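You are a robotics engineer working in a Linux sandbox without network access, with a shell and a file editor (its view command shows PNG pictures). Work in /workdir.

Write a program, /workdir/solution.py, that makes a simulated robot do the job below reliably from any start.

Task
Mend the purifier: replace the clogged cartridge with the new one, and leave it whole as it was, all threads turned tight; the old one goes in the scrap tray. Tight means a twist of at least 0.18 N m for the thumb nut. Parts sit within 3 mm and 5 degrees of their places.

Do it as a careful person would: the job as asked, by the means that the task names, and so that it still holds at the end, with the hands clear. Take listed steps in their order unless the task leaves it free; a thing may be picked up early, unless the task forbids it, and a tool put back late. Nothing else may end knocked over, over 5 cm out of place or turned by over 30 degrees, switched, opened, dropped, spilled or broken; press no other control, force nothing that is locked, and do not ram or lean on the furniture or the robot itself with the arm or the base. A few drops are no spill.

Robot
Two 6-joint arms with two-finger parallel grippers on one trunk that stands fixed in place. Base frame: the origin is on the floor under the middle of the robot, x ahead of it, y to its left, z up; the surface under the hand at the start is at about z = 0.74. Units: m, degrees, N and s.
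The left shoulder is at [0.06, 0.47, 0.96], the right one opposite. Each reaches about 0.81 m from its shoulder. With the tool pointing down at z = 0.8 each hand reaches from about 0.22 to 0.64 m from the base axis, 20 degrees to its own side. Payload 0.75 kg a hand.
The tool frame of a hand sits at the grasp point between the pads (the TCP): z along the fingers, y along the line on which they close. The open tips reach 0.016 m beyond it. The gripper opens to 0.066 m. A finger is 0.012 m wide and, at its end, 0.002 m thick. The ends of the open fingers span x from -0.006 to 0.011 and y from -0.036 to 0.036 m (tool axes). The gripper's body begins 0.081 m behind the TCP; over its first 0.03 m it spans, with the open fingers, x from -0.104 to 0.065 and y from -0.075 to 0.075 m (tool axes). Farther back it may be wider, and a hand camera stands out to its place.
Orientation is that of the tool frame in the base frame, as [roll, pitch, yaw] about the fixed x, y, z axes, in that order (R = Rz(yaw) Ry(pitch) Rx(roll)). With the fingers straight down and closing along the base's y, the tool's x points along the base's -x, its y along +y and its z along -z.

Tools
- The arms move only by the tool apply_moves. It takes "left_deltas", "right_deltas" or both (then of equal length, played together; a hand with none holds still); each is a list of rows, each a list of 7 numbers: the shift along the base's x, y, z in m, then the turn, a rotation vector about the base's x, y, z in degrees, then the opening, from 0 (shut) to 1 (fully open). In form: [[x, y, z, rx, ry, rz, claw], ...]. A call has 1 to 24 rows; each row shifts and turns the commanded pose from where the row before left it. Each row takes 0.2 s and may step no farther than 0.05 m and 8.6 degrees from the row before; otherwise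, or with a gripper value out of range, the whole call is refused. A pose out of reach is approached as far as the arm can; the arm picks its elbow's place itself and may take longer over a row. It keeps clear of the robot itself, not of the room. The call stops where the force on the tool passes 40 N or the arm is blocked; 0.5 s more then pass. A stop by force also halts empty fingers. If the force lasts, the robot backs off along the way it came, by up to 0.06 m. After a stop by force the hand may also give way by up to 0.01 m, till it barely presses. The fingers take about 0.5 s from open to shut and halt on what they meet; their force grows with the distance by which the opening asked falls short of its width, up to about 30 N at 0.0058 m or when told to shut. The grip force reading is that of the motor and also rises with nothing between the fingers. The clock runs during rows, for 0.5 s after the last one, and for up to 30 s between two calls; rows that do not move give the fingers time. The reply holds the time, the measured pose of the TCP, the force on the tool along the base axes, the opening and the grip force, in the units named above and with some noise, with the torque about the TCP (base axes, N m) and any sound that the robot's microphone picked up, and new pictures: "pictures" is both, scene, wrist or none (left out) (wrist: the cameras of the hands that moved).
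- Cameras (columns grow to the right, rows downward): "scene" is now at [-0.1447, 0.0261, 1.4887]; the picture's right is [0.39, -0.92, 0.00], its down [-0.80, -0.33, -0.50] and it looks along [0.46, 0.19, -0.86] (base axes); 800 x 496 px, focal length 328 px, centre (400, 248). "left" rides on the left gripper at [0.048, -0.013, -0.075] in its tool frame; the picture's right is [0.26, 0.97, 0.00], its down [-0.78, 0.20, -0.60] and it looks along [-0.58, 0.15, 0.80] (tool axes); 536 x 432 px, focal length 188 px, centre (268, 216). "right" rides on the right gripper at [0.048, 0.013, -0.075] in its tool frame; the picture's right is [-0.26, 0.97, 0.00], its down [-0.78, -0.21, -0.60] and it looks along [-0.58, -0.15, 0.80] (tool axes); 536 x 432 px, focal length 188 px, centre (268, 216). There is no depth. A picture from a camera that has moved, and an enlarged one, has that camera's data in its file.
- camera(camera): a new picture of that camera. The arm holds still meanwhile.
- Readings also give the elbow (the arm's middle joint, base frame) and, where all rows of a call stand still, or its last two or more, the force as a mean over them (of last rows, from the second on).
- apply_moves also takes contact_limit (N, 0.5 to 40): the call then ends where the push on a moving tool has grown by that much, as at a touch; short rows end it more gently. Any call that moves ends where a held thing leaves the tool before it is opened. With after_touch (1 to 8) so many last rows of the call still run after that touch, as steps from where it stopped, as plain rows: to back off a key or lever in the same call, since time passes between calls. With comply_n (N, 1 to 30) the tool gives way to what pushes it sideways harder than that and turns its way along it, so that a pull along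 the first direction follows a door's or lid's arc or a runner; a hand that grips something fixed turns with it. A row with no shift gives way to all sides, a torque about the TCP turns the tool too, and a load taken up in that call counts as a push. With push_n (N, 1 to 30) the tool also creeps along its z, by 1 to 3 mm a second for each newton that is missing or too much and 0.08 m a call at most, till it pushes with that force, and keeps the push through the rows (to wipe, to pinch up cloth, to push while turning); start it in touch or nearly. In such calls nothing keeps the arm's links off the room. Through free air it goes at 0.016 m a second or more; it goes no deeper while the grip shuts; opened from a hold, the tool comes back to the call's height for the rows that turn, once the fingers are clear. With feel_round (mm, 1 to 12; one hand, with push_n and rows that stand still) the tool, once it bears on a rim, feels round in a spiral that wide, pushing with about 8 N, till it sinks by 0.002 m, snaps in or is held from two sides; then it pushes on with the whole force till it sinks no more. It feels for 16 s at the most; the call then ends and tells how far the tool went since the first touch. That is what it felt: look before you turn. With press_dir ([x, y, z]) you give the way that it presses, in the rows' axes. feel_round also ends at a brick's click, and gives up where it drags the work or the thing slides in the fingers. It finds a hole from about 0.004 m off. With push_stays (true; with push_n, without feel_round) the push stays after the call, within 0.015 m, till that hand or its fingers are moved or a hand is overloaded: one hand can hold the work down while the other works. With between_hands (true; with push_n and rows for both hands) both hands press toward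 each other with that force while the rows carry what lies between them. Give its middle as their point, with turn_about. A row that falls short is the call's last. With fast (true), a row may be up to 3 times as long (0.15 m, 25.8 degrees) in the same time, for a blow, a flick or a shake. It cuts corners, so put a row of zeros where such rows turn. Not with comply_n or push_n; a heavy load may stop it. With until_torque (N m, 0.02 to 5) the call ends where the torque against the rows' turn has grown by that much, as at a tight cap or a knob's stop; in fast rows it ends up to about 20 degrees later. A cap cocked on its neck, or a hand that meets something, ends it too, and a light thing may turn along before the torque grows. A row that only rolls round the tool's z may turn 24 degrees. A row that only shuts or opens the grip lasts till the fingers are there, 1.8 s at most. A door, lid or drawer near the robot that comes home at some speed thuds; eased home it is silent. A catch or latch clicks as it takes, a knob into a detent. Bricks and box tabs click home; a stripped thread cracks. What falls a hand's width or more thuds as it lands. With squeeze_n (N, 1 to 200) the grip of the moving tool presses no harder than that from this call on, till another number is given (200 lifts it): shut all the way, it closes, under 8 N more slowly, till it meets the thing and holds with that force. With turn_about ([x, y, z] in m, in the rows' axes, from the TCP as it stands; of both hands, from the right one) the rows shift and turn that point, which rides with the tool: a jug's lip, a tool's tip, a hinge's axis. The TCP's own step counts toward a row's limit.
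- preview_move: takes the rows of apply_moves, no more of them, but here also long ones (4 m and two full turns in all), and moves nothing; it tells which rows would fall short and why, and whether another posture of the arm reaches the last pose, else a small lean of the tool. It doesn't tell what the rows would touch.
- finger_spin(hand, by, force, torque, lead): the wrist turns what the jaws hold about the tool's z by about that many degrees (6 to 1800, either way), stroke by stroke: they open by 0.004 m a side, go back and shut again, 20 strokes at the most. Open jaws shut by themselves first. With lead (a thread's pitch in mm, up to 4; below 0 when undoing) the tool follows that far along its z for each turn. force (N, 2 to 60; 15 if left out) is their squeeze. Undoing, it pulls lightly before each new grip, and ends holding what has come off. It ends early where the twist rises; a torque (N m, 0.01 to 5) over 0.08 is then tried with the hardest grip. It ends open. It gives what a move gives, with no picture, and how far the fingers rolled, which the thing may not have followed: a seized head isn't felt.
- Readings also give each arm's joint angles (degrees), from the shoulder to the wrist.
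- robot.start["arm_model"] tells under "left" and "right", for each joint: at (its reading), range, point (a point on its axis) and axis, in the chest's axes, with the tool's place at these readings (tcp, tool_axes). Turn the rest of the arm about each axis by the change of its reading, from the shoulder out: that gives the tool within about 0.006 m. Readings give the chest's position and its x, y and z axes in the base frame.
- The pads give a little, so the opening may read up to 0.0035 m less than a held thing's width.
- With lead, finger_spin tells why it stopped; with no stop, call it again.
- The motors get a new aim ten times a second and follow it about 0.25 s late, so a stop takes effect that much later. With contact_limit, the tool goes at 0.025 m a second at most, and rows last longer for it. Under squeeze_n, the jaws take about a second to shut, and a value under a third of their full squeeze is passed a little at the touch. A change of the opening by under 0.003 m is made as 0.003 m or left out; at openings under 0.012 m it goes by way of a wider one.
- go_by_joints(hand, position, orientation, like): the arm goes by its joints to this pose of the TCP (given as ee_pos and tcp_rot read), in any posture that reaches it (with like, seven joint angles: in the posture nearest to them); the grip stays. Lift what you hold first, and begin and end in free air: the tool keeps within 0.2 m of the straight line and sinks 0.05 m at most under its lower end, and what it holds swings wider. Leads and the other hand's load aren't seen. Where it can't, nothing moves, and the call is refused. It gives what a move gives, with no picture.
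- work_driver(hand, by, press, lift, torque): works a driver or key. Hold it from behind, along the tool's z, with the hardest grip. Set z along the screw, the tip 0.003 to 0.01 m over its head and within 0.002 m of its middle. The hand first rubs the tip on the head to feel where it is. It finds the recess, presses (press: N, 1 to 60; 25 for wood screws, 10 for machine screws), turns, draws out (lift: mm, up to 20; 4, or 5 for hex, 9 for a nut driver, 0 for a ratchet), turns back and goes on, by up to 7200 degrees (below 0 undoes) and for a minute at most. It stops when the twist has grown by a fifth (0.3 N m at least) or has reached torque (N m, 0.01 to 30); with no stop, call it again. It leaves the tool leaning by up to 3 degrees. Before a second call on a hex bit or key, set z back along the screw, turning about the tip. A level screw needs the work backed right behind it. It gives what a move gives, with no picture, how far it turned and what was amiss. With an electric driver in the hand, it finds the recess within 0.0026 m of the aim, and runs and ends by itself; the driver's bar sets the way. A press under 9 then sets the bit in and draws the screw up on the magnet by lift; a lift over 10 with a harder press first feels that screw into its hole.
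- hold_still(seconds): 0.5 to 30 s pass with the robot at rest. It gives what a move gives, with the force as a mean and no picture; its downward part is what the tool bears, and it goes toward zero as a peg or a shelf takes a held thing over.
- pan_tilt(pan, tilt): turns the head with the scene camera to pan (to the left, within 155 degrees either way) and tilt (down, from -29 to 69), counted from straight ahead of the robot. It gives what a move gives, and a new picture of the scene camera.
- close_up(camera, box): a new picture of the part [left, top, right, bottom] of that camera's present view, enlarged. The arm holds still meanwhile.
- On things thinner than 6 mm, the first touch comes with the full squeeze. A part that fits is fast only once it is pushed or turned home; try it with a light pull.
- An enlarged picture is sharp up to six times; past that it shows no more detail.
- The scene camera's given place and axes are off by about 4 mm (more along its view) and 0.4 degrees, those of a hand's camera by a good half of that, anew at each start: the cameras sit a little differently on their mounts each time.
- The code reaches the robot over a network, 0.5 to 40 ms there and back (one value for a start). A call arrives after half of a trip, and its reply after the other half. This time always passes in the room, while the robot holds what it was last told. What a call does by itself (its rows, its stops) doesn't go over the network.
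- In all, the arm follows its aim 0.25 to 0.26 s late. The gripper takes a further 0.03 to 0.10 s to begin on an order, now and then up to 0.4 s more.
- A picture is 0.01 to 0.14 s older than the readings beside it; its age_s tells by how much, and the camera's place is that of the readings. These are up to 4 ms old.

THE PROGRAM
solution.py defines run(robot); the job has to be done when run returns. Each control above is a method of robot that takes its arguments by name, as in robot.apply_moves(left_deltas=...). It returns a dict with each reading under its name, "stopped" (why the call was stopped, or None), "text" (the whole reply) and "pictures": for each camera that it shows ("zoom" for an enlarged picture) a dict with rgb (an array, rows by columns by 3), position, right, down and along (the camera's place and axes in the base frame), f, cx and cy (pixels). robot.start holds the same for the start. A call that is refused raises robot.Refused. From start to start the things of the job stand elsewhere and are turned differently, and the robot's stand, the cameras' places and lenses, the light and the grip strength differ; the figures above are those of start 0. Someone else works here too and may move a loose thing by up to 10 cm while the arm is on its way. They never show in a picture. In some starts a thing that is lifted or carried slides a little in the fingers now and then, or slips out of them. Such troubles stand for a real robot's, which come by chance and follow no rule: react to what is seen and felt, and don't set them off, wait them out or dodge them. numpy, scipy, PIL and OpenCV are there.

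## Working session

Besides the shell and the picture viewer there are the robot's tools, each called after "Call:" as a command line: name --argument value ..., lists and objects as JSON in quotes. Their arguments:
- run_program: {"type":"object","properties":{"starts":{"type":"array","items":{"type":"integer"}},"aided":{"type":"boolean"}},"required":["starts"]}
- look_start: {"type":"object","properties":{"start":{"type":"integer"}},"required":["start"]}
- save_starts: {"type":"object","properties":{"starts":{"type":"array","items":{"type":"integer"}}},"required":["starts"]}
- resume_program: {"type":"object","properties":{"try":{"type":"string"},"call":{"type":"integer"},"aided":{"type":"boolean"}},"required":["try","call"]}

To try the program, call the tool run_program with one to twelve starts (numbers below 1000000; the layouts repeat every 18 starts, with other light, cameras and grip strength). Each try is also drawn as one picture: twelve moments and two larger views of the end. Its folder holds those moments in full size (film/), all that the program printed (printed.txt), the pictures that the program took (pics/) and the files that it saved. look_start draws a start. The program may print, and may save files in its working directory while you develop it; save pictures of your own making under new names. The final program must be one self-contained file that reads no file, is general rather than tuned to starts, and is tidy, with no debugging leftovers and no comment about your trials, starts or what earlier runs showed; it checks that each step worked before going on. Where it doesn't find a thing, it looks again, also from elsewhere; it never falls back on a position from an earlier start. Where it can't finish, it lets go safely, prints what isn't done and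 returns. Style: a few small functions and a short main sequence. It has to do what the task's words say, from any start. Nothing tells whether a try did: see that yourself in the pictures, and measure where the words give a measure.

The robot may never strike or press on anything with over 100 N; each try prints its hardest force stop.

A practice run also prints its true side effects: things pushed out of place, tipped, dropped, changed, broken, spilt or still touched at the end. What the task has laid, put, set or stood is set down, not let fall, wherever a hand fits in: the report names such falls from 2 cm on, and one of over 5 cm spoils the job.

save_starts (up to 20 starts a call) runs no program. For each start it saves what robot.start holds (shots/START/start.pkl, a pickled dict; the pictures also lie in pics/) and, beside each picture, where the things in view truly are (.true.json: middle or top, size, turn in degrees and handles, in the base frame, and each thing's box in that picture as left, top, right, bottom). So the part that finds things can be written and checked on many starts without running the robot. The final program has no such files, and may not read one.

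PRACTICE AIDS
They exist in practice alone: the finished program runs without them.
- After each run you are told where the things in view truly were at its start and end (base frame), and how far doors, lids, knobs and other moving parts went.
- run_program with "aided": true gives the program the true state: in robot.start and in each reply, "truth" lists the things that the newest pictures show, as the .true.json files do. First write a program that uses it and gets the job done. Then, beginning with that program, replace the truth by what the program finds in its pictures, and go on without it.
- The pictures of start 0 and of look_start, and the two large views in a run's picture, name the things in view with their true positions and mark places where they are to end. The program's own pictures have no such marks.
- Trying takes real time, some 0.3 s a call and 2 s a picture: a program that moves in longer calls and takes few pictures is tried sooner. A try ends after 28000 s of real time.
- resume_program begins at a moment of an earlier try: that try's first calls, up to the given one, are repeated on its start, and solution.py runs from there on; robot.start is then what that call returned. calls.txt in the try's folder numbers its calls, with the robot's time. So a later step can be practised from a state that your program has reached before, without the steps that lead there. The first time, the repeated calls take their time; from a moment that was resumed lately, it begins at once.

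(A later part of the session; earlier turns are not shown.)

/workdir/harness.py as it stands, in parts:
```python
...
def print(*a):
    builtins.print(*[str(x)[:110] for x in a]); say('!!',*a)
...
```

```bash
cd /workdir && sed -n 1030,1540p solution.py
```

```text
    arm.load = part
    for group in (bench.stack, bench.loose):
        if part in group:
            group.remove(part)


def let_go(arm):
    part, arm.load = arm.load, None
    part.ride(arm)
    arm.release(part.opening)


def grasp_posture(bench, arm, part):
    if part in bench.stack:
        part.lean = bench.lean
        return rod_posture(bench, part, part.lean)[1]
    if not part.lying:
        part.lean = bench.lean_for(part) * (arm is bench.worker)
        return posture(bench, arm, part, part.foot + UP * part.hold, part.lean, ask=True)[1]
    part.lean = 0.0
    R = posture(bench, arm, part, part.middle, 0.0, headings=part.heading + np.array([0, np.pi]), ask=True)[1]
    if R[:, 0] @ part.axes[:, 2] > 0:
        part.flip()
    return R


def pick(bench, arm, part, approach=grasp_posture):
    """Come down on a part, looking at it on the way, take it and lift it clear."""
    on_rod = part in bench.stack
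    bench.place_stack()
    bench.other(arm).withdraw()
    arm.grip(part.opening)
    for above, reach in ((0.10, 0.025), (0.032, 0.006)):
        R = approach(bench, arm, part)
        arm.travel(arm.within_reach(part.tcp(R) + UP * above, R), R)
        if on_rod:
            see_purifier(bench, reach)
        elif not see(arm, part, reach, tilt=(0.1, 0.003) if part.lying else 0.003,
                     least=SEEN_KNURLED if part is bench.nut else SEEN):
            raise Trouble(f"the {part.name} is not where it was")
    R = approach(bench, arm, part) if part.lying else R
    for above in (0.016, 0.004, 0.0):
        arm.go(part.tcp(R) + UP * above, R, step=0.006)
    arm.trim(part.tcp(R), np.zeros(3), level=True)
    if arm.support > TOUCH and part.small and not on_rod:
        arm.move(arm.pose[0] + UP * 0.0015, R, touch=True)
    take(bench, arm, part)
    rise = ROD + 0.01 - part.seat if on_rod else 0.03
    arm.go(arm.pose[0] + UP * rise, R, step=0.008, touch=True)


def offer(arm, R, toward):
    """Hold the cartridge out between the arms, along this direction."""
    part = arm.load
    R = align(R @ part.in_hand[1][:, 2], toward) @ R
    arm.travel(MEETING - toward * part.height / 2 - R @ part.in_hand[0], R)
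    part.ride(arm)


def hand_over(bench, giver):
    """Pass a cartridge to the other hand, which takes it by the free end."""
    part, taker = giver.load, bench.other(giver)
    toward = np.array([0.0, giver.sign, 0.0])
    taker.withdraw()
    taker.grip(OPEN)
    sideways = [tool_axes(-arm.sign * np.pi / 2, np.pi / 2) @ turn(UP * arm.sign * roll)
                for arm, roll in ((giver, -np.pi / 2), (taker, np.pi))]
    R = tool_axes(giver.sign * np.pi / 2) if part.across else sideways[0]
    offer(giver, R, toward)
    see_held(bench, giver)
    offer(giver, R, toward)
    part.flip()
    for back, reach, depth in ((0.11, 0.02, 0.015), (0.06, 0.008, 0.005), (0.032, 0.005, 0.003)):
        R = align(sideways[1][:, 2], -part.axes[:, 2]) @ sideways[1]
        taker.go(part.tcp(R) - back * R[:, 2], R)
        if not see(taker, part, reach, depth, 0.05):
            raise Trouble(f"the {taker.side} hand does not see the {part.name} that it is to take")
    for back in (0.016, 0.0):
        taker.go(part.tcp(R) - back * R[:, 2], R, step=0.006)
    take(bench, taker, part)
    giver.load, part.lean = None, 0.0
    giver.grip(OPEN)
    p, R = giver.pose
    giver.go(p - 0.07 * R[:, 2], R, step=0.012)
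    giver.withdraw()


def pass_to(bench, arm, part):
    """Hand a cartridge over till this hand has it by one end."""
    while bench.holder(part) is not arm or part.across:
        hand_over(bench, bench.holder(part))


def upright(part, R):
    """These tool axes, turned so that the held part stands straight."""
    return align(R @ part.in_hand[1][:, 2], UP) @ R


def lower(arm, foot, R, beyond):
    """Let the load down in short steps till something bears it; how far above this point its foot is then."""
    goal, z = foot - R @ arm.load.in_hand[0], arm.pose[0][2]
    while z > goal[2] - beyond and arm.support < TOUCH:
        z -= 0.0025 if arm.support < 0.6 * TOUCH else 0.001
        if not arm.move(np.r_[goal[:2], z], R, touch=True):
            break
    return arm.pose[0][2] - goal[2]


def leave(bench, arm):
    """Let go of the load on the table and lift the hand from it."""
    bench.loose.append(arm.load)
    let_go(arm)
    arm.go(arm.pose[0] + UP * 0.045, arm.pose[1], step=0.01)


def set_down(bench, arm, spot):
    """Stand the load on this spot, let go, and look that it stands."""
    part = arm.load
    for _ in range(2):
        R = posture(bench, arm, part, spot + UP * part.hold, part.lean)[1]
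        arm.travel(spot + UP * 0.04 - R @ part.in_hand[0], R)
        see_held(bench, arm)
        if part.axes[2, 2] > 0.99:
            break
        part.lean = np.arctan2(*-part.in_hand[1][::2, 2])
    R = upright(part, R)
    arm.go(spot + UP * 0.011 - R @ part.in_hand[0], R, step=0.007)
    arm.trim(spot, part.in_hand[0])
    if lower(arm, spot, R, 0.016) < -0.012:
        raise Trouble(f"nothing bears the {part.name} where it is to stand")
    leave(bench, arm)
    part.axes = np.eye(3)
    if not see(arm, part, 0.008):
        raise Trouble(f"the {part.name} does not stand where it was put")


def lay(bench, arm, spot, R):
    """Put the load down on this spot with the hand at these axes, whichever way up that leaves it."""
    part = arm.load
    foot = spot - R @ part.in_hand[1][:, 2] * part.height / 2
    arm.travel(foot + UP * (np.hypot(part.radius, part.height / 2) + 0.02) - R @ part.in_hand[0], R)
    lower(arm, foot, R, 0.005)
    leave(bench, arm)


def fetch_ways(bench, arm, part):
    """The margin, tool axes and lean for taking a stray part, leaning as little as the things around it allow."""
    headings = part.heading + np.array([0, np.pi]) if part.lying else None
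    ways = [(*posture(bench, arm, part, part.middle, lean, headings=headings, ask=True), lean)
            for lean in np.radians(range(-24, 25, 8))]
    return max(ways, key=lambda way: min(way[0], 0.01) - 0.001 * abs(way[2]))


def fetch_posture(bench, arm, part):
    margin, R, part.lean = fetch_ways(bench, arm, part)
    if margin < -0.02:
        raise Trouble(f"no hand fits in where the {part.name} lies")
    return R


def make_way(bench, part):
    """Set aside each tall thing that stands so close to a part that the hand does not fit in."""
    for other in (bench.housing, bench.new):
        near = other in bench.loose and np.linalg.norm((other.middle - part.middle)[:2]) < 0.13
        if near and fetch_ways(bench, bench.worker, part)[0] < 0.002:
            other.spot = free_spot(bench, bench.worker, other, bench.lean)
            persist(bench, other, partial(carry, bench, other, park))


def tip_posture(heading, bench, arm, part):
    """Tool axes for taking a part so that leaning the other way turns it a quarter toward standing."""
    part.lean = TIPPING[1]
    return tool_axes(part.heading if part.lying else heading, TIPPING[0])


def stand_up(bench, part):
    """Fetch a small part that lies wrong or hemmed in to the free table, and tip it there till it stands."""
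    arm, approach = bench.worker, fetch_posture
    if not arm.load:
        make_way(bench, part)
    point = part.foot + UP * part.hold
    if part.stands and (arm.load or posture(bench, arm, part, point, bench.lean_for(part), ask=True)[0] > -0.003):
        return
    spot = free_spot(bench, arm, part, TIPPING)
    heading = heading_of(-posture(bench, arm, part, spot + UP * part.hold, TIPPING)[1][:, 0])
    for _ in range(6):
        if not arm.load:
            pick(bench, arm, part, approach)
        backward = part.across and part.in_hand[1][0, 2] > 0
        lay(bench, arm, spot, tool_axes(heading + np.pi * backward, part.lean))
        find(bench, part)
        if part.stands:
            return
        if part is not bench.nut and np.cos(part.heading - heading) < 0:
            part.flip()
        in_line = not part.lying or np.cos(part.heading - heading) > 0.9
        in_place = np.linalg.norm(part.middle - spot) < 0.04
        approach = partial(tip_posture, heading) if in_line and in_place else fetch_posture
    raise Trouble(f"the {part.name} does not come to stand")


def park(bench, part):
    set_down(bench, bench.worker, bench.block.foot + UP * bench.block.height if part is bench.ring else part.spot)


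def book_spots(bench):
    booked = []
    for part in (bench.block, bench.housing, bench.nut):
        part.spot = free_spot(bench, bench.worker, part, bench.lean_for(part), booked)
        booked.append(part)


def make_ready(bench, part):
    """Stand a cartridge that lies on its side, or that is out of reach, before the working hand."""
    if not bench.holder(part):
        reach = posture(bench, bench.worker, part, part.foot + UP * part.hold, bench.lean)[0]
        if part in bench.stack or reach > 0 and not part.lying:
            return
        pick(bench, bench.nearest_arm(part.foot), part)
    pass_to(bench, bench.worker, part)
    set_down(bench, bench.worker, free_spot(bench, bench.worker, part, 0.0))


def scrap(bench, part):
    """Stand the old cartridge in the tray, with whichever hand reaches there."""
    arm = bench.nearest_arm(bench.tray)
    pass_to(bench, arm, part)
    for view in wide_views(bench, arm, bench.tray + 0.06 * unit((bench.tray - arm.points[1]) * [1, 1, 0])):
        middle, inside = tray_middle(view)
        if inside > 0.04:
            bench.tray = middle
            set_down(bench, arm, middle)
            return arm.withdraw()
    raise Trouble("the scrap tray is nowhere to be seen")


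# ---- Work on the rod ----

def over_rod(bench, R, stages):
    """Bring the load's hole over the rod, down through these heights of its foot; the tool axes for it."""
    arm, part = bench.worker, bench.worker.load
    arm.travel(arm.within_reach(bench.body.foot + UP * (ROD + 0.025) - R @ part.in_hand[0], R), R)
    see_held(bench, arm)
    R = upright(part, R)
    for height, reach in zip(stages, (0.025, 0.004, 0.004)):
        see_purifier(bench, reach)
        arm.go(bench.body.foot + UP * height - R @ part.in_hand[0], R, step=0.006)
    return R


def slide_on(bench, R, entry):
    """Lower the load to its seat; where it catches, lift it a little and try beside that place."""
    arm, part, gap = bench.worker, bench.worker.load, 1.0
    for nudge in NUDGES:
        seat, axis = bench.body.foot + UP * part.seat + nudge, UP
        if gap > entry - part.seat - 0.004:
            arm.trim(seat, part.in_hand[0] + part.in_hand[1][:, 2] * (ROD - entry))
        elif part is bench.housing and gap < 0.012:
            axis = UP - nudge / part.height
        elif part is bench.new and gap < part.height:
            seat, axis = seat - nudge, UP + 0.5 * nudge / part.height
        gap = lower(arm, seat, align(UP, axis) @ R, 0.012)
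        if gap < (0.0055 if part is bench.housing else 0.015):
            return
        arm.move(arm.pose[0] + UP * 0.005, R, touch=True)
        see_held(bench, arm)
        see_purifier(bench)
        R = upright(part, R)
    raise Trouble(f"the {part.name} does not go down the rod")


def is_seated(bench, part):
    """Look from over the rod whether a part sits at its place; of the housing, the loose lid tells that."""
    arm = bench.worker
    R = rod_posture(bench, part, bench.lean)[1]
    arm.travel(arm.within_reach(bench.body.foot + UP * (ROD + 0.03) - R @ part.pad, R), R)
    see_purifier(bench, 0.025)
    seat, shape = part.foot[2], BRIM if part.shape is HOUSING else part.shape
    return see(arm, part, 0.004, least=SEATED, shape=shape) and part.foot[2] < seat + 0.004


def thread(bench, part):
    """Put the held part back on the rod, and look that it sits at its place."""
    arm = bench.worker
    entry = ROD - 0.094 * (part is bench.housing)
    R = over_rod(bench, rod_posture(bench, part, part.lean)[1], (ROD + 0.014, entry + 0.012, entry + 0.006))
    slide_on(bench, R, entry)
    let_go(arm)
    bench.stack.append(part)
    arm.go(arm.pose[0] + UP * max(0.03, TABLE + ROD + 0.025 - arm.pose[0][2]), R, step=0.012)
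    if not is_seated(bench, part):
        raise Trouble(f"the {part.name} does not sit at its place")


def hover_over_nut(bench):
    arm, nut = bench.worker, bench.nut
    R = tool_axes(arm.bearing(nut.foot))
    bench.other(arm).withdraw()
    arm.grip(nut.opening)
    arm.travel(arm.within_reach(nut.tcp(R) + UP * 0.05, R), R)
    see_purifier(bench, 0.025)
    arm.go(nut.tcp(R) + UP * 0.014, R, step=0.008)
    arm.go(nut.tcp(R), R, step=0.006)


def grip_nut(bench, twist):
    """Roll the open hand to this twist, close it on the nut and bear down, so that the purifier stays put."""
    arm, nut = bench.worker, bench.nut
    bench.place_stack()
    if arm.adrift or np.linalg.norm(nut.tcp(arm.pose[1]) - arm.pose[0]) > 0.01:
        hover_over_nut(bench)
    arm.roll(twist - arm.twist)
    see_purifier(bench)
    expected = nut.foot
    if not see(arm, nut, 0.004, least=SEEN_KNURLED):
        raise Trouble("the thumb nut does not show on the rod")
    nut.foot, nut.axes = (nut.foot + expected) / 2, np.eye(3)
    nut.lift = nut.foot[2] - bench.body.foot[2] - nut.seat
    R = tool_axes(arm.bearing(nut.foot) + np.radians(twist))
    if np.linalg.norm(nut.tcp(R) - arm.pose[0]) + 0.15 * np.hypot(*arm.pose[1][:2, 2]) > 0.005:
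        arm.move(nut.tcp(R), R)
    arm.trim(nut.tcp(R), np.zeros(3), level=True)
    shut_on(arm, nut)
    nut.sit_in(arm)
    arm.move(arm.pose[0] - UP * 0.006, arm.pose[1], touch=True)


def comes_away(arm):
    """Pull lightly on what the fingers hold: true if it follows, else the hand eases back."""
    p, R = arm.pose
    for rise in np.arange(0.001, 0.03, 0.0015):
        arm.move(p + UP * rise, R, touch=True)
        if arm.support < -PULL:
            arm.move(p, R, touch=True)
            return False
        if arm.pose[0][2] > p[2] + 0.0055:
            break
    return True


def unscrew(bench):
    """Turn the nut off, stroke by stroke, till it follows a light pull."""
    arm, nut = bench.worker, bench.nut
    for _ in range(16):
        grip_nut(bench, -STROKE)
        arm.roll(2 * STROKE)
        nut.lift += LEAD
        if nut.lift > 0.0055 and comes_away(arm) and arm.width > nut.width - 0.006:
            arm.load = nut
            return bench.stack.remove(nut)
        arm.release(nut.opening)
    raise Trouble("the thumb nut does not come off")


def start_nut(bench, nut):
    """Set the held nut on the rod's tip and turn it till its thread holds against a light pull."""
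    arm = bench.worker
    for nudge in NUDGES[:10:2]:
        R = over_rod(bench, tool_axes(arm.bearing(bench.body.foot) + np.radians(STROKE)), (ROD + 0.012, ROD + 0.005))
        if abs(nut.in_hand[0][0]) > 0.0045:
            break
        arm.trim(bench.body.foot + nudge, nut.in_hand[0])
        lower(arm, bench.body.foot + UP * ROD + nudge, R, 0.012)
        arm.roll(-STROKE - arm.twist, step=12)
        if not comes_away(arm):
            let_go(arm)
            nut.lift = 0.007
            return bench.stack.append(nut)
    park(bench, nut)
    raise Trouble("the thumb nut does not take the thread as it is held")


def tighten(bench):
    """Run the nut down, slowly near its seat, and turn on till the wrist reads well over the twist asked."""
    arm, nut = bench.worker, bench.nut
    if nut not in bench.stack:
        carry(bench, nut, start_nut)
    for _ in range(16):
        grip_nut(bench, STROKE)
        stopped = not arm.roll(-STROKE - arm.twist, step=3 if nut.lift < 0.0035 else 15, until_torque=0.2)
        for _ in range(10):
            if arm.torque > TIGHT or not stopped and arm.torque < 0.12:
                break
            arm.roll(-1.5)
        tight = arm.torque > TIGHT
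        nut.lift -= LEAD * (not stopped)
        arm.release(nut.opening)
        if tight and nut.lift > 0.005:
            raise Trouble("the thumb nut jams above its seat")
        if tight:
            return
    raise Trouble("the thumb nut does not get tight")


# ---- The job ----

def carry(bench, part, deliver):
    """Take a part from wherever it is now, unless a hand has it already, and deliver it."""
    if part is bench.lid and bench.housing.shape is HOUSING:
        return
    if deliver is thread and part in bench.stack and is_seated(bench, part):
        return
    if part is bench.nut and part in bench.stack:
        unscrew(bench)
    if part is bench.new:
        make_ready(bench, part)
    if not bench.holder(part):
        pick(bench, bench.nearest_arm(part.foot) if part is bench.old and part in bench.loose else bench.worker, part)
    deliver(bench, part)


def back_off(bench, arm):
    """After a mishap: note where a lost load must have gone, and get the hand clear."""
    if arm.lost_load:
        part = arm.load
        let_go(arm)
        on_rod = np.linalg.norm((part.foot - bench.body.foot)[:2]) < 0.008 and part.foot[2] < TABLE + ROD + 0.012
        (bench.stack if on_rod else bench.loose).append(part)
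        part.foot, part.axes = np.r_[part.foot[:2], TABLE], np.eye(3)
    if not arm.load and arm.claw < 0.5:
        arm.grip(max(0.045, arm.width + 0.012))
    p, R = arm.pose
    if p[2] < 1.0 and R[2, 2] < -0.7:
        arm.move(p + UP * 0.05, R, step=0.012, touch=True)
    elif R[2, 2] > -0.7 and not arm.load:
        arm.move(p - 0.05 * R[:, 2], R, step=0.012, touch=True)


def look_for(bench, part):
    """Free the hand and find a stray part: on the rod if it was last near there, else on the table."""
    if bench.holder(bench.lid):
        set_down(bench, bench.worker, free_spot(bench, bench.worker, bench.lid, bench.lean, [bench.housing]))
    last = part.foot
    if np.linalg.norm((last - bench.body.foot)[:2]) < 0.05 and all(other.seat != part.seat for other in bench.stack):
        bench.loose.remove(part)
        bench.stack.append(part)
        with suppress(Trouble):
            if is_seated(bench, part):
                return
        bench.loose.append(bench.stack.pop())
        part.foot = part.spot if part.shape is TUBE else last
    find(bench, part)


def persist(bench, part, step):
    """Run a step; after a mishap, look for its part again and start the step anew."""
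    for attempt in range(7):
        try:
            if attempt:
                for arm in bench.arms:
                    back_off(bench, arm)
                if attempt > 1 and bench.worker and part not in bench.loose:
                    find(bench, bench.body)
                if attempt > 2 and part in bench.stack:
                    bench.stack.remove(part)
                    bench.loose.append(part)
                if part in bench.loose:
                    look_for(bench, part)
                if part and part.small and part not in bench.stack:
                    stand_up(bench, part)
            return step()
        except (Trouble, bench.robot.Refused) as trouble:
            print("Mishap:", trouble)
    raise Trouble("the mishaps go on")


def clear_hands(bench):
    """Stand whatever a hand still holds on the table, and take both hands away."""
    for arm in bench.arms:
        try:
            if arm.load:
                back_off(bench, arm)
            if arm.load:
                spot = free_spot(bench, arm, arm.load, arm.load.lean)
                lay(bench, arm, spot, posture(bench, arm, arm.load, spot + UP * arm.load.hold, arm.load.lean)[1])
        except (Trouble, bench.robot.Refused) as trouble:
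            print("Mishap:", trouble)
        try:
            back_off(bench, arm)
            arm.withdraw()
        except (Trouble, bench.robot.Refused) as trouble:
            print("Mishap:", trouble)


def steps(bench):
    """The job as a list of steps: what each is, the part that it concerns, and how it is done."""
    def moving(words, parts, deliver):
        return [(words.format(part.name), part, partial(carry, bench, part, deliver)) for part in parts]

    return [("look the table over", None, partial(survey, bench)),
            ("stand the new cartridge ready", bench.new, partial(make_ready, bench, bench.new)),
            ("find room for the parts", None, partial(book_spots, bench)),
            *moving("take the {} off", (bench.nut, bench.housing, bench.block, bench.ring), park),
            *moving("put the {} in the scrap tray", (bench.old,), scrap),
            *moving("put the {} on", (bench.new, bench.ring, bench.block, bench.housing, bench.lid), thread),
            *moving("start the {} on its thread", (bench.nut,), start_nut),
            ("turn the thumb nut tight", bench.nut, partial(tighten, bench))]


def run(robot):
    bench = Bench(robot)
    todo = steps(bench)
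    try:
        while todo:
            persist(bench, *todo[0][1:])
            todo.pop(0)
    except Trouble:
        print("Not done:", "; ".join(step[0] for step in todo))
    clear_hands(bench)
```

Call:
run_program --starts '[312,313,314,315,316,317,420,421,422,423,424,425]'

```text
start 312: the program ran to its end; ended at 934 s after 703 calls; force stops 0; side effects: none; picture: runs/032_start312/film.png
truly, at the start (base frame, m): purifier base middle [0.413, -0.058, 0.811], turned -92.0 degrees; centring ring middle [0.413, -0.051, 0.766], turned -92.0 degrees; centring ring middle [0.413, -0.051, 0.834], turned -92.0 degrees; carbon block middle [0.413, -0.051, 0.849], turned -92.0 degrees; clear housing middle [0.413, -0.051, 0.812], turned -92.0 degrees; housing lid middle [0.413, -0.051, 0.864], turned -92.0 degrees; new cartridge middle [0.498, 0.174, 0.759], turned -50.0 degrees; thumb nut middle [0.413, -0.051, 0.879], turned -92.0 degrees; clogged cartridge middle [0.413, -0.051, 0.8], turned -92.0 degrees; filter scrap top [0.375, -0.411, 0.744], turned -85.0 degrees; parts board middle [0.419, 0.102, 0.752], turned -56.0 degrees; leaflet middle [0.61, -0.274, 0.873], turned -93.0 degrees; scrap tray middle [0.375, -0.411, 0.755], turned -85.0 degrees
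truly, at the end (base frame, m): purifier base middle [0.413, -0.058, 0.811], turned -92.0 degrees; centring ring middle [0.413, -0.05, 0.766], turned -92.0 degrees; centring ring middle [0.413, -0.051, 0.834], turned -90.0 degrees; carbon block middle [0.413, -0.051, 0.849], turned -86.0 degrees; clear housing middle [0.414, -0.05, 0.812], turned -96.0 degrees; housing lid middle [0.413, -0.051, 0.864], turned -97.0 degrees; new cartridge middle [0.413, -0.051, 0.8], turned 65.0 degrees; thumb nut middle [0.413, -0.05, 0.879], turned -89.0 degrees; clogged cartridge middle [0.37, -0.409, 0.774], turned -70.0 degrees; filter scrap top [0.375, -0.411, 0.744], turned -85.0 degrees; scrap tray middle [0.375, -0.411, 0.755], turned -85.0 degrees; leaflet middle [0.61, -0.274, 0.873], turned -93.0 degrees; parts board middle [0.419, 0.102, 0.752], turned -56.0 degrees

start 313: the program ran to its end; ended at 873 s after 678 calls; force stops 0; side effects: none; picture: runs/032_start313/film.png
truly, at the start (base frame, m): purifier base middle [0.398, 0.077, 0.811], turned -118.0 degrees; centring ring middle [0.401, 0.084, 0.766], turned -118.0 degrees; centring ring middle [0.401, 0.084, 0.834], turned -118.0 degrees; carbon block middle [0.401, 0.084, 0.849], turned -118.0 degrees; clear housing middle [0.401, 0.084, 0.812], turned -118.0 degrees; housing lid middle [0.401, 0.084, 0.864], turned -118.0 degrees; new cartridge middle [0.453, 0.271, 0.78], turned 61.0 degrees; thumb nut middle [0.401, 0.084, 0.879], turned -118.0 degrees; clogged cartridge middle [0.401, 0.084, 0.8], turned -118.0 degrees; filter scrap top [0.459, -0.314, 0.744], turned -91.0 degrees; scrap tray middle [0.459, -0.314, 0.755], turned -91.0 degrees; parts board middle [0.485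, 0.251, 0.752], turned -79.0 degrees; leaflet middle [0.646, -0.208, 0.873], turned -92.0 degrees
truly, at the end (base frame, m): purifier base middle [0.398, 0.077, 0.811], turned -118.0 degrees; centring ring middle [0.402, 0.084, 0.766], turned -118.0 degrees; centring ring middle [0.402, 0.083, 0.834], turned -120.0 degrees; carbon block middle [0.402, 0.084, 0.849], turned -121.0 degrees; clear housing middle [0.403, 0.083, 0.812], turned -118.0 degrees; housing lid middle [0.402, 0.083, 0.864], turned -118.0 degrees; new cartridge middle [0.402, 0.084, 0.8], turned 39.0 degrees; thumb nut middle [0.401, 0.083, 0.879], turned -124.0 degrees; clogged cartridge middle [0.458, -0.316, 0.774], turned -178.0 degrees; filter scrap top [0.459, -0.314, 0.744], turned -91.0 degrees; scrap tray middle [0.459, -0.314, 0.755], turned -91.0 degrees; parts board middle [0.484, 0.251, 0.752], turned -79.0 degrees

start 314: the program ran to its end; ended at 779 s after 825 calls; force stops 0; side effects: none; picture: runs/032_start314/film.png
truly, at the start (base frame, m): purifier base middle [0.424, 0.094, 0.811], turned -24.0 degrees; centring ring middle [0.417, 0.097, 0.834], turned -24.0 degrees; carbon block middle [0.417, 0.097, 0.849], turned -24.0 degrees; clear housing middle [0.417, 0.097, 0.812], turned -24.0 degrees; housing lid middle [0.417, 0.097, 0.864], turned -24.0 degrees; new cartridge middle [0.403, 0.359, 0.759], turned 173.0 degrees; thumb nut middle [0.417, 0.097, 0.879], turned -24.0 degrees; clogged cartridge middle [0.417, 0.097, 0.8], turned -24.0 degrees; filter scrap top [0.339, -0.302, 0.744], turned -83.0 degrees; parts board middle [0.373, 0.253, 0.752], turned -90.0 degrees; leaflet middle [0.545, -0.222, 0.873], turned -88.0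 degrees; scrap tray middle [0.339, -0.302, 0.755], turned -83.0 degrees
truly, at the end (base frame, m): purifier base middle [0.424, 0.093, 0.811], turned -24.0 degrees; centring ring middle [0.417, 0.096, 0.766], turned -24.0 degrees; carbon block middle [0.417, 0.096, 0.849], turned -24.0 degrees; clear housing middle [0.417, 0.096, 0.812], turned -24.0 degrees; housing lid middle [0.417, 0.096, 0.864], turned -24.0 degrees; new cartridge middle [0.275, 0.32, 0.77], turned 27.0 degrees; thumb nut middle [0.732, 0.266, 0.754], turned -19.0 degrees; clogged cartridge middle [0.417, 0.096, 0.8], turned -24.0 degrees; filter scrap top [0.339, -0.302, 0.744], turned -83.0 degrees; scrap tray middle [0.339, -0.302, 0.755], turned -83.0 degrees; parts board middle [0.373, 0.253, 0.752], turned -90.0 degrees; leaflet middle [0.591, -0.227, 0.873], turned -81.0 degrees
Mishap: the new cartridge slipped out of the fingers
Mishap: the thumb nut slipped out of the fingers
Mishap: the thumb nut is nowhere to be seen
Mishap: the thumb nut is nowhere to be seen
Mishap: the thumb nut is nowhere to be seen
Mishap: the thumb nut is nowhere to be seen
Mishap: the thumb nut is nowhere to be seen
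Mishap: the thumb nut is nowhere to be seen
Not done: take the thumb nut off; take the housing off; take the carbon block off; take the centring ring off; put the clogged cartridge in the scrap tray; put the new cartridge on; put the centring ring on; put the carbon block on; put the housing on; put the lid on; start the thumb nut on its thread; turn the thumb nut tight

start 315: the program ran to its end; ended at 1031 s after 796 calls; force stops 0; side effects: none; picture: runs/032_start315/film.png
truly, at the start (base frame, m): purifier base middle [0.426, -0.132, 0.811], turned -139.0 degrees; carbon block middle [0.432, -0.127, 0.849], turned -139.0 degrees; clear housing middle [0.432, -0.127, 0.812], turned -139.0 degrees; housing lid middle [0.432, -0.127, 0.864], turned -139.0 degrees; new cartridge middle [0.428, 0.143, 0.78], turned -37.0 degrees; thumb nut middle [0.432, -0.127, 0.879], turned -139.0 degrees; clogged cartridge middle [0.432, -0.127, 0.8], turned -139.0 degrees; filter scrap top [0.443, -0.374, 0.744], turned -98.0 degrees; scrap tray middle [0.443, -0.374, 0.755], turned -98.0 degrees; leaflet middle [0.659, -0.265, 0.873], turned -94.0 degrees; parts board middle [0.477, 0.137, 0.752], turned -110.0 degrees
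truly, at the end (base frame, m): purifier base middle [0.426, -0.132, 0.811], turned -139.0 degrees; centring ring middle [0.432, -0.127, 0.834], turned -138.0 degrees; carbon block middle [0.432, -0.127, 0.849], turned -138.0 degrees; clear housing middle [0.432, -0.127, 0.812], turned -139.0 degrees; housing lid middle [0.432, -0.127, 0.864], turned -139.0 degrees; new cartridge middle [0.432, -0.127, 0.8], turned 178.0 degrees; thumb nut middle [0.432, -0.127, 0.879], turned -34.0 degrees; clogged cartridge middle [0.445, -0.378, 0.774], turned 132.0 degrees; filter scrap top [0.443, -0.374, 0.744], turned -98.0 degrees; scrap tray middle [0.443, -0.374, 0.755], turned -98.0 degrees; parts board middle [0.477, 0.137, 0.752], turned -110.0 degrees
Mishap: the thumb nut slipped out of the fingers

start 316: the program ran to its end; ended at 975 s after 783 calls; force stops 0; side effects: none; picture: runs/032_start316/film.png
truly, at the start (base frame, m): purifier base middle [0.474, 0.122, 0.811], turned -113.0 degrees; centring ring middle [0.477, 0.129, 0.766], turned -113.0 degrees; centring ring middle [0.477, 0.129, 0.834], turned -113.0 degrees; carbon block middle [0.477, 0.129, 0.849], turned -113.0 degrees; clear housing middle [0.477, 0.129, 0.812], turned -113.0 degrees; housing lid middle [0.477, 0.129, 0.864], turned -113.0 degrees; new cartridge middle [0.386, 0.312, 0.78], turned -8.0 degrees; thumb nut middle [0.477, 0.129, 0.879], turned -113.0 degrees; clogged cartridge middle [0.477, 0.129, 0.8], turned -113.0 degrees; filter scrap top [0.328, -0.251, 0.744], turned -75.0 degrees; parts board middle [0.364, 0.284, 0.752], turned -89.0 degrees; scrap tray middle [0.328, -0.251, 0.755], turned -75.0 degrees; leaflet middle [0.56, -0.196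, 0.873], turned -93.0 degrees
truly, at the end (base frame, m): purifier base middle [0.474, 0.121, 0.811], turned -113.0 degrees; centring ring middle [0.478, 0.129, 0.766], turned -114.0 degrees; centring ring middle [0.477, 0.129, 0.834], turned 170.0 degrees; carbon block middle [0.478, 0.129, 0.849], turned -115.0 degrees; clear housing middle [0.478, 0.128, 0.812], turned -114.0 degrees; housing lid middle [0.477, 0.128, 0.864], turned -114.0 degrees; new cartridge middle [0.478, 0.128, 0.8], turned -24.0 degrees; thumb nut middle [0.477, 0.128, 0.879], turned -118.0 degrees; clogged cartridge middle [0.328, -0.252, 0.774], turned -154.0 degrees; filter scrap top [0.328, -0.251, 0.744], turned -75.0 degrees; parts board middle [0.366, 0.289, 0.752], turned -89.0 degrees; scrap tray middle [0.328, -0.251, 0.755], turned -75.0 degrees; leaflet middle [0.56, -0.196, 0.873], turned -93.0 degrees
Mishap: the centring ring slipped out of the fingers
Mishap: the fingers missed the centring ring

start 317: the program ran to its end; ended at 923 s after 711 calls; force stops 0; side effects: none; picture: runs/032_start317/film.png
truly, at the start (base frame, m): purifier base middle [0.354, 0.022, 0.811], turned -75.0 degrees; centring ring middle [0.352, 0.029, 0.834], turned -75.0 degrees; carbon block middle [0.352, 0.029, 0.849], turned -75.0 degrees; clear housing middle [0.352, 0.029, 0.812], turned -75.0 degrees; housing lid middle [0.352, 0.029, 0.864], turned -75.0 degrees; new cartridge middle [0.4, 0.278, 0.78], turned -64.0 degrees; thumb nut middle [0.352, 0.029, 0.879], turned -75.0 degrees; clogged cartridge middle [0.352, 0.029, 0.8], turned -75.0 degrees; filter scrap top [0.341, -0.286, 0.744], turned -102.0 degrees; parts board middle [0.372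, 0.25, 0.752], turned -98.0 degrees; leaflet middle [0.552, -0.209, 0.873], turned -91.0 degrees; scrap tray middle [0.341, -0.286, 0.755], turned -102.0 degrees
truly, at the end (base frame, m): purifier base middle [0.355, 0.022, 0.811], turned -76.0 degrees; centring ring middle [0.353, 0.029, 0.766], turned -76.0 degrees; centring ring middle [0.353, 0.029, 0.834], turned -75.0 degrees; carbon block middle [0.353, 0.029, 0.849], turned -124.0 degrees; clear housing middle [0.353, 0.03, 0.812], turned -77.0 degrees; housing lid middle [0.353, 0.03, 0.864], turned -77.0 degrees; new cartridge middle [0.354, 0.029, 0.8], turned -46.0 degrees; thumb nut middle [0.353, 0.029, 0.879], turned -83.0 degrees; clogged cartridge middle [0.343, -0.286, 0.774], turned -174.0 degrees; scrap tray middle [0.341, -0.286, 0.755], turned -102.0 degrees; parts board middle [0.372, 0.25, 0.752], turned -98.0 degrees; leaflet middle [0.552, -0.209, 0.873], turned -91.0 degrees
Mishap: the carbon block is not where it was

start 420: the program ran to its end; ended at 958 s after 730 calls; force stops 0; side effects: none; picture: runs/032_start420/film.png
truly, at the start (base frame, m): purifier base middle [0.413, -0.058, 0.811], turned -92.0 degrees; centring ring middle [0.413, -0.051, 0.766], turned -92.0 degrees; carbon block middle [0.413, -0.051, 0.849], turned -92.0 degrees; clear housing middle [0.413, -0.051, 0.812], turned -92.0 degrees; housing lid middle [0.413, -0.051, 0.864], turned -92.0 degrees; new cartridge middle [0.498, 0.174, 0.759], turned -50.0 degrees; thumb nut middle [0.413, -0.051, 0.879], turned -92.0 degrees; clogged cartridge middle [0.413, -0.051, 0.8], turned -92.0 degrees; filter scrap top [0.375, -0.411, 0.744], turned -85.0 degrees; leaflet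 middle [0.61, -0.274, 0.873], turned -93.0 degrees; scrap tray middle [0.375, -0.411, 0.755], turned -85.0 degrees; parts board middle [0.419, 0.102, 0.752], turned -56.0 degrees
truly, at the end (base frame, m): purifier base middle [0.413, -0.058, 0.811], turned -92.0 degrees; centring ring middle [0.414, -0.05, 0.834], turned -91.0 degrees; carbon block middle [0.414, -0.05, 0.849], turned -91.0 degrees; clear housing middle [0.414, -0.049, 0.812], turned -92.0 degrees; housing lid middle [0.414, -0.05, 0.864], turned -93.0 degrees; new cartridge middle [0.414, -0.051, 0.8], turned 64.0 degrees; thumb nut middle [0.413, -0.05, 0.879], turned -87.0 degrees; clogged cartridge middle [0.368, -0.409, 0.774], turned -70.0 degrees; filter scrap top [0.375, -0.411, 0.744], turned -85.0 degrees; scrap tray middle [0.375, -0.411, 0.755], turned -85.0 degrees; leaflet middle [0.61, -0.274, 0.873], turned -93.0 degrees; parts board middle [0.419, 0.102, 0.752], turned -56.0 degrees

start 421: the program ran to its end; ended at 850 s after 672 calls; force stops 0; side effects: none; picture: runs/032_start421/film.png
truly, at the start (base frame, m): purifier base middle [0.398, 0.077, 0.811], turned -118.0 degrees; centring ring middle [0.401, 0.084, 0.766], turned -118.0 degrees; centring ring middle [0.401, 0.084, 0.834], turned -118.0 degrees; carbon block middle [0.401, 0.084, 0.849], turned -118.0 degrees; clear housing middle [0.401, 0.084, 0.812], turned -118.0 degrees; housing lid middle [0.401, 0.084, 0.864], turned -118.0 degrees; new cartridge middle [0.453, 0.271, 0.78], turned 61.0 degrees; thumb nut middle [0.401, 0.084, 0.879], turned -118.0 degrees; clogged cartridge middle [0.401, 0.084, 0.8], turned -118.0 degrees; filter scrap top [0.459, -0.314, 0.744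], turned -91.0 degrees; scrap tray middle [0.459, -0.314, 0.755], turned -91.0 degrees; leaflet middle [0.646, -0.208, 0.873], turned -92.0 degrees; parts board middle [0.485, 0.251, 0.752], turned -79.0 degrees
truly, at the end (base frame, m): purifier base middle [0.398, 0.077, 0.811], turned -118.0 degrees; centring ring middle [0.401, 0.083, 0.766], turned -119.0 degrees; centring ring middle [0.402, 0.083, 0.834], turned -119.0 degrees; carbon block middle [0.401, 0.083, 0.849], turned -119.0 degrees; clear housing middle [0.402, 0.082, 0.812], turned -118.0 degrees; housing lid middle [0.402, 0.083, 0.864], turned -117.0 degrees; new cartridge middle [0.402, 0.083, 0.8], turned 39.0 degrees; thumb nut middle [0.401, 0.083, 0.879], turned -97.0 degrees; clogged cartridge middle [0.458, -0.317, 0.774], turned -179.0 degrees; filter scrap top [0.459, -0.314, 0.744], turned -91.0 degrees; scrap tray middle [0.459, -0.314, 0.755], turned -91.0 degrees; parts board middle [0.485, 0.251, 0.752], turned -79.0 degrees

start 422: the program ran to its end; ended at 1023 s after 752 calls; force stops 0; side effects: none; picture: runs/032_start422/film.png
truly, at the start (base frame, m): purifier base middle [0.424, 0.094, 0.811], turned -24.0 degrees; centring ring middle [0.417, 0.097, 0.766], turned -24.0 degrees; centring ring middle [0.417, 0.097, 0.834], turned -24.0 degrees; carbon block middle [0.417, 0.097, 0.849], turned -24.0 degrees; clear housing middle [0.417, 0.097, 0.812], turned -24.0 degrees; housing lid middle [0.417, 0.097, 0.864], turned -24.0 degrees; new cartridge middle [0.403, 0.359, 0.759], turned 173.0 degrees; thumb nut middle [0.417, 0.097, 0.879], turned -24.0 degrees; clogged cartridge middle [0.417, 0.097, 0.8], turned -24.0 degrees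; filter scrap top [0.339, -0.302, 0.744], turned -83.0 degrees; parts board middle [0.373, 0.253, 0.752], turned -90.0 degrees; leaflet middle [0.546, -0.222, 0.873], turned -88.0 degrees; scrap tray middle [0.339, -0.302, 0.755], turned -83.0 degrees
truly, at the end (base frame, m): purifier base middle [0.424, 0.093, 0.811], turned -25.0 degrees; centring ring middle [0.416, 0.097, 0.766], turned -25.0 degrees; centring ring middle [0.417, 0.096, 0.834], turned -39.0 degrees; carbon block middle [0.416, 0.096, 0.849], turned 156.0 degrees; clear housing middle [0.417, 0.095, 0.812], turned -25.0 degrees; housing lid middle [0.417, 0.096, 0.864], turned -25.0 degrees; new cartridge middle [0.418, 0.096, 0.8], turned -22.0 degrees; thumb nut middle [0.417, 0.096, 0.879], turned -2.0 degrees; clogged cartridge middle [0.337, -0.309, 0.774], turned 16.0 degrees; scrap tray middle [0.339, -0.301, 0.755], turned -83.0 degrees; parts board middle [0.373, 0.253, 0.752], turned -90.0 degrees; leaflet middle [0.546, -0.222, 0.873], turned -88.0 degrees
Mishap: the new cartridge is not where it was

start 423: the program ran to its end; ended at 977 s after 723 calls; force stops 0; side effects: none; picture: runs/032_start423/film.png
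truly, at the start (base frame, m): purifier base middle [0.426, -0.132, 0.811], turned -139.0 degrees; centring ring middle [0.432, -0.127, 0.766], turned -139.0 degrees; centring ring middle [0.432, -0.127, 0.834], turned -139.0 degrees; carbon block middle [0.432, -0.127, 0.849], turned -139.0 degrees; clear housing middle [0.432, -0.127, 0.812], turned -139.0 degrees; housing lid middle [0.432, -0.127, 0.864], turned -139.0 degrees; new cartridge middle [0.428, 0.143, 0.78], turned -37.0 degrees; thumb nut middle [0.432, -0.127, 0.879], turned -139.0 degrees; clogged cartridge middle [0.432, -0.127, 0.8], turned -139.0 degrees; filter scrap top [0.443, -0.374, 0.744], turned -98.0 degrees; parts board middle [0.477, 0.137, 0.752], turned -110.0 degrees; scrap tray middle [0.443, -0.374, 0.755], turned -98.0 degrees; leaflet middle [0.659, -0.265, 0.873], turned -94.0 degrees
truly, at the end (base frame, m): purifier base middle [0.426, -0.132, 0.811], turned -139.0 degrees; centring ring middle [0.432, -0.127, 0.766], turned -139.0 degrees; centring ring middle [0.432, -0.127, 0.834], turned -139.0 degrees; carbon block middle [0.432, -0.127, 0.849], turned -139.0 degrees; clear housing middle [0.432, -0.127, 0.812], turned -136.0 degrees; housing lid middle [0.432, -0.127, 0.864], turned -136.0 degrees; new cartridge middle [0.433, -0.127, 0.8], turned -173.0 degrees; thumb nut middle [0.432, -0.127, 0.879], turned -155.0 degrees; clogged cartridge middle [0.441, -0.377, 0.774], turned 133.0 degrees; filter scrap top [0.443, -0.374, 0.744], turned -98.0 degrees; scrap tray middle [0.443, -0.374, 0.755], turned -98.0 degrees; parts board middle [0.477, 0.137, 0.752], turned -110.0 degrees
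Mishap: the thumb nut slipped out of the fingers

start 424: the program ran to its end; ended at 904 s after 699 calls; force stops 0; side effects: none; picture: runs/032_start424/film.png
truly, at the start (base frame, m): purifier base middle [0.474, 0.122, 0.811], turned -113.0 degrees; centring ring middle [0.477, 0.129, 0.766], turned -113.0 degrees; centring ring middle [0.477, 0.129, 0.834], turned -113.0 degrees; carbon block middle [0.477, 0.129, 0.849], turned -113.0 degrees; clear housing middle [0.477, 0.129, 0.812], turned -113.0 degrees; housing lid middle [0.477, 0.129, 0.864], turned -113.0 degrees; new cartridge middle [0.386, 0.312, 0.78], turned -8.0 degrees; thumb nut middle [0.477, 0.129, 0.879], turned -113.0 degrees; clogged cartridge middle [0.477, 0.129, 0.8], turned -113.0 degrees; filter scrap top [0.328, -0.251, 0.744], turned -75.0 degrees; parts board middle [0.364, 0.284, 0.752], turned -89.0 degrees; scrap tray middle [0.328, -0.251, 0.755], turned -75.0 degrees; leaflet middle [0.56, -0.196, 0.873], turned -93.0 degrees
truly, at the end (base frame, m): purifier base middle [0.474, 0.121, 0.811], turned -113.0 degrees; centring ring middle [0.477, 0.128, 0.766], turned -113.0 degrees; centring ring middle [0.477, 0.128, 0.834], turned -113.0 degrees; carbon block middle [0.477, 0.128, 0.849], turned -113.0 degrees; clear housing middle [0.477, 0.127, 0.812], turned -114.0 degrees; housing lid middle [0.477, 0.128, 0.864], turned -114.0 degrees; new cartridge middle [0.477, 0.128, 0.8], turned -38.0 degrees; thumb nut middle [0.477, 0.128, 0.879], turned -116.0 degrees; clogged cartridge middle [0.331, -0.251, 0.774], turned -171.0 degrees; filter scrap top [0.328, -0.25, 0.744], turned -75.0 degrees; scrap tray middle [0.328, -0.25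, 0.755], turned -75.0 degrees; parts board middle [0.364, 0.284, 0.752], turned -89.0 degrees; leaflet middle [0.56, -0.196, 0.873], turned -93.0 degrees

start 425: the program ran to its end; ended at 937 s after 732 calls; force stops 0; side effects: none; picture: runs/032_start425/film.png
truly, at the start (base frame, m): purifier base middle [0.354, 0.022, 0.811], turned -75.0 degrees; centring ring middle [0.352, 0.029, 0.766], turned -75.0 degrees; centring ring middle [0.352, 0.029, 0.834], turned -75.0 degrees; carbon block middle [0.352, 0.029, 0.849], turned -75.0 degrees; clear housing middle [0.352, 0.029, 0.812], turned -75.0 degrees; housing lid middle [0.352, 0.029, 0.864], turned -75.0 degrees; new cartridge middle [0.4, 0.278, 0.78], turned -64.0 degrees; thumb nut middle [0.352, 0.029, 0.879], turned -75.0 degrees; clogged cartridge middle [0.352, 0.029, 0.8], turned -75.0 degrees; filter scrap top [0.341, -0.286, 0.744], turned -102.0 degrees; leaflet middle [0.552, -0.209, 0.873], turned -91.0 degrees; scrap tray middle [0.341, -0.286, 0.755], turned -102.0 degrees; parts board middle [0.372, 0.25, 0.752], turned -98.0 degrees
truly, at the end (base frame, m): purifier base middle [0.354, 0.021, 0.811], turned -76.0 degrees; centring ring middle [0.353, 0.028, 0.766], turned -80.0 degrees; centring ring middle [0.352, 0.028, 0.834], turned -80.0 degrees; carbon block middle [0.352, 0.029, 0.849], turned -80.0 degrees; clear housing middle [0.353, 0.028, 0.812], turned -77.0 degrees; housing lid middle [0.353, 0.029, 0.864], turned -78.0 degrees; new cartridge middle [0.353, 0.028, 0.8], turned -50.0 degrees; thumb nut middle [0.352, 0.029, 0.879], turned -72.0 degrees; clogged cartridge middle [0.341, -0.289, 0.774], turned -175.0 degrees; filter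 scrap top [0.341, -0.286, 0.744], turned -102.0 degrees; scrap tray middle [0.341, -0.286, 0.755], turned -102.0 degrees; parts board middle [0.372, 0.25, 0.752], turned -98.0 degrees; leaflet middle [0.552, -0.209, 0.873], turned -91.0 degrees
```

View /workdir/runs/032_start314/film.png

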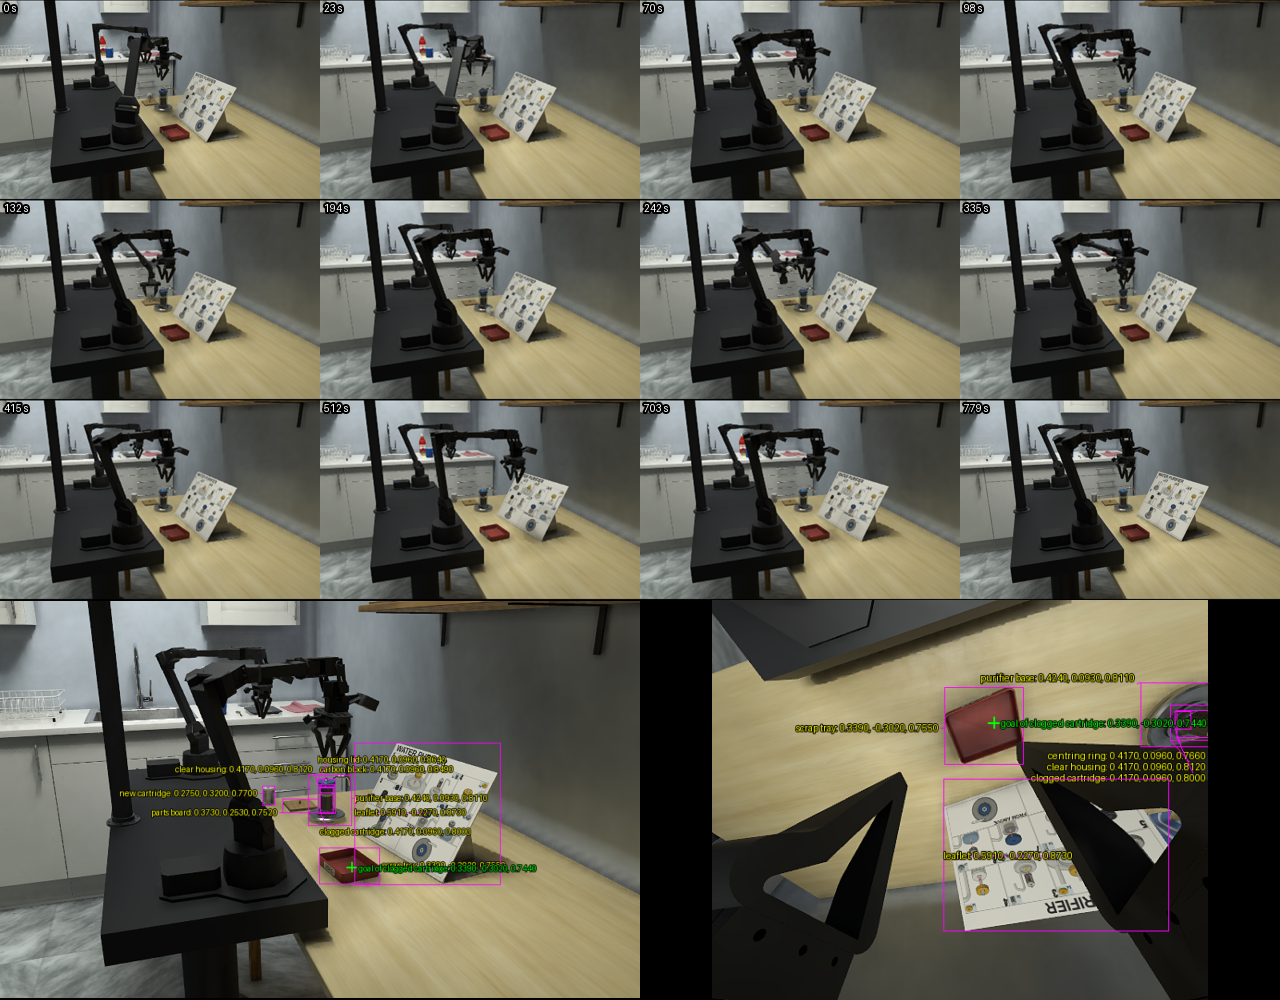

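```bash
cd /workdir && ls runs/032_start314 runs/032_start314/film | head -60; ls runs/032_start314/pics | wc -l; head -5 runs/032_start314/calls.txt | cut -c1-300; wc -l runs/032_start314/calls.txt
```

```text
runs/032_start314:
calls.txt
film
film.png
pics
printed.txt
solution.py

runs/032_start314/film:
00_0s.png
01_23s.png
02_70s.png
03_98s.png
04_132s.png
05_194s.png
06_242s.png
07_335s.png
08_415s.png
09_512s.png
10_703s.png
11_779s.png
864
1 0.8 s go_by_joints
2 2.5 s apply_moves
3 3.2 s go_by_joints
4 6.0 s apply_moves
5 6.9 s apply_moves
825 runs/032_start314/calls.txt
```

```bash
cd /workdir && python - <<'E'
from PIL import Image
import glob
fs=[f'runs/032_start314/film/{n}.png' for n in ('07_335s','08_415s','09_512s','10_703s')]
ims=[Image.open(f).convert('RGB') for f in fs]
w,h=ims[0].size; print(w,h)
S=Image.new('RGB',(2*w,2*h))
for i,im in enumerate(ims): S.paste(im,((i%2)*w,(i//2)*h))
S.thumbnail((1500,1000)); S.save('dev/f314.png')
E
ls runs/032_start314/pics | grep json | wc -l; ls runs/032_start314/pics | head; ls runs/032_start314/pics | tail -4
python - <<'E'
import json,glob,os
os.chdir('/workdir')
fs=sorted(glob.glob('runs/032_start314/pics/*.json'))
print(open(fs[-1]).read()[:800])
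E
```

```text
640 400
432
000_left.json
000_left.png
000_right.json
000_right.png
000_scene.json
000_scene.png
007_zoom.json
007_zoom.png
009_zoom.json
009_zoom.png
871_zoom.json
871_zoom.png
872_zoom.json
872_zoom.png
{"position": [0.237, -0.2084, 1.1341], "right": [0.2059, 0.9755, -0.0778], "down": [0.8233, -0.1298, 0.5526], "along": [0.529, -0.1779, -0.8297], "f": 751.4, "cx": 480.0, "cy": -100.0, "age_s": 0.048}
```

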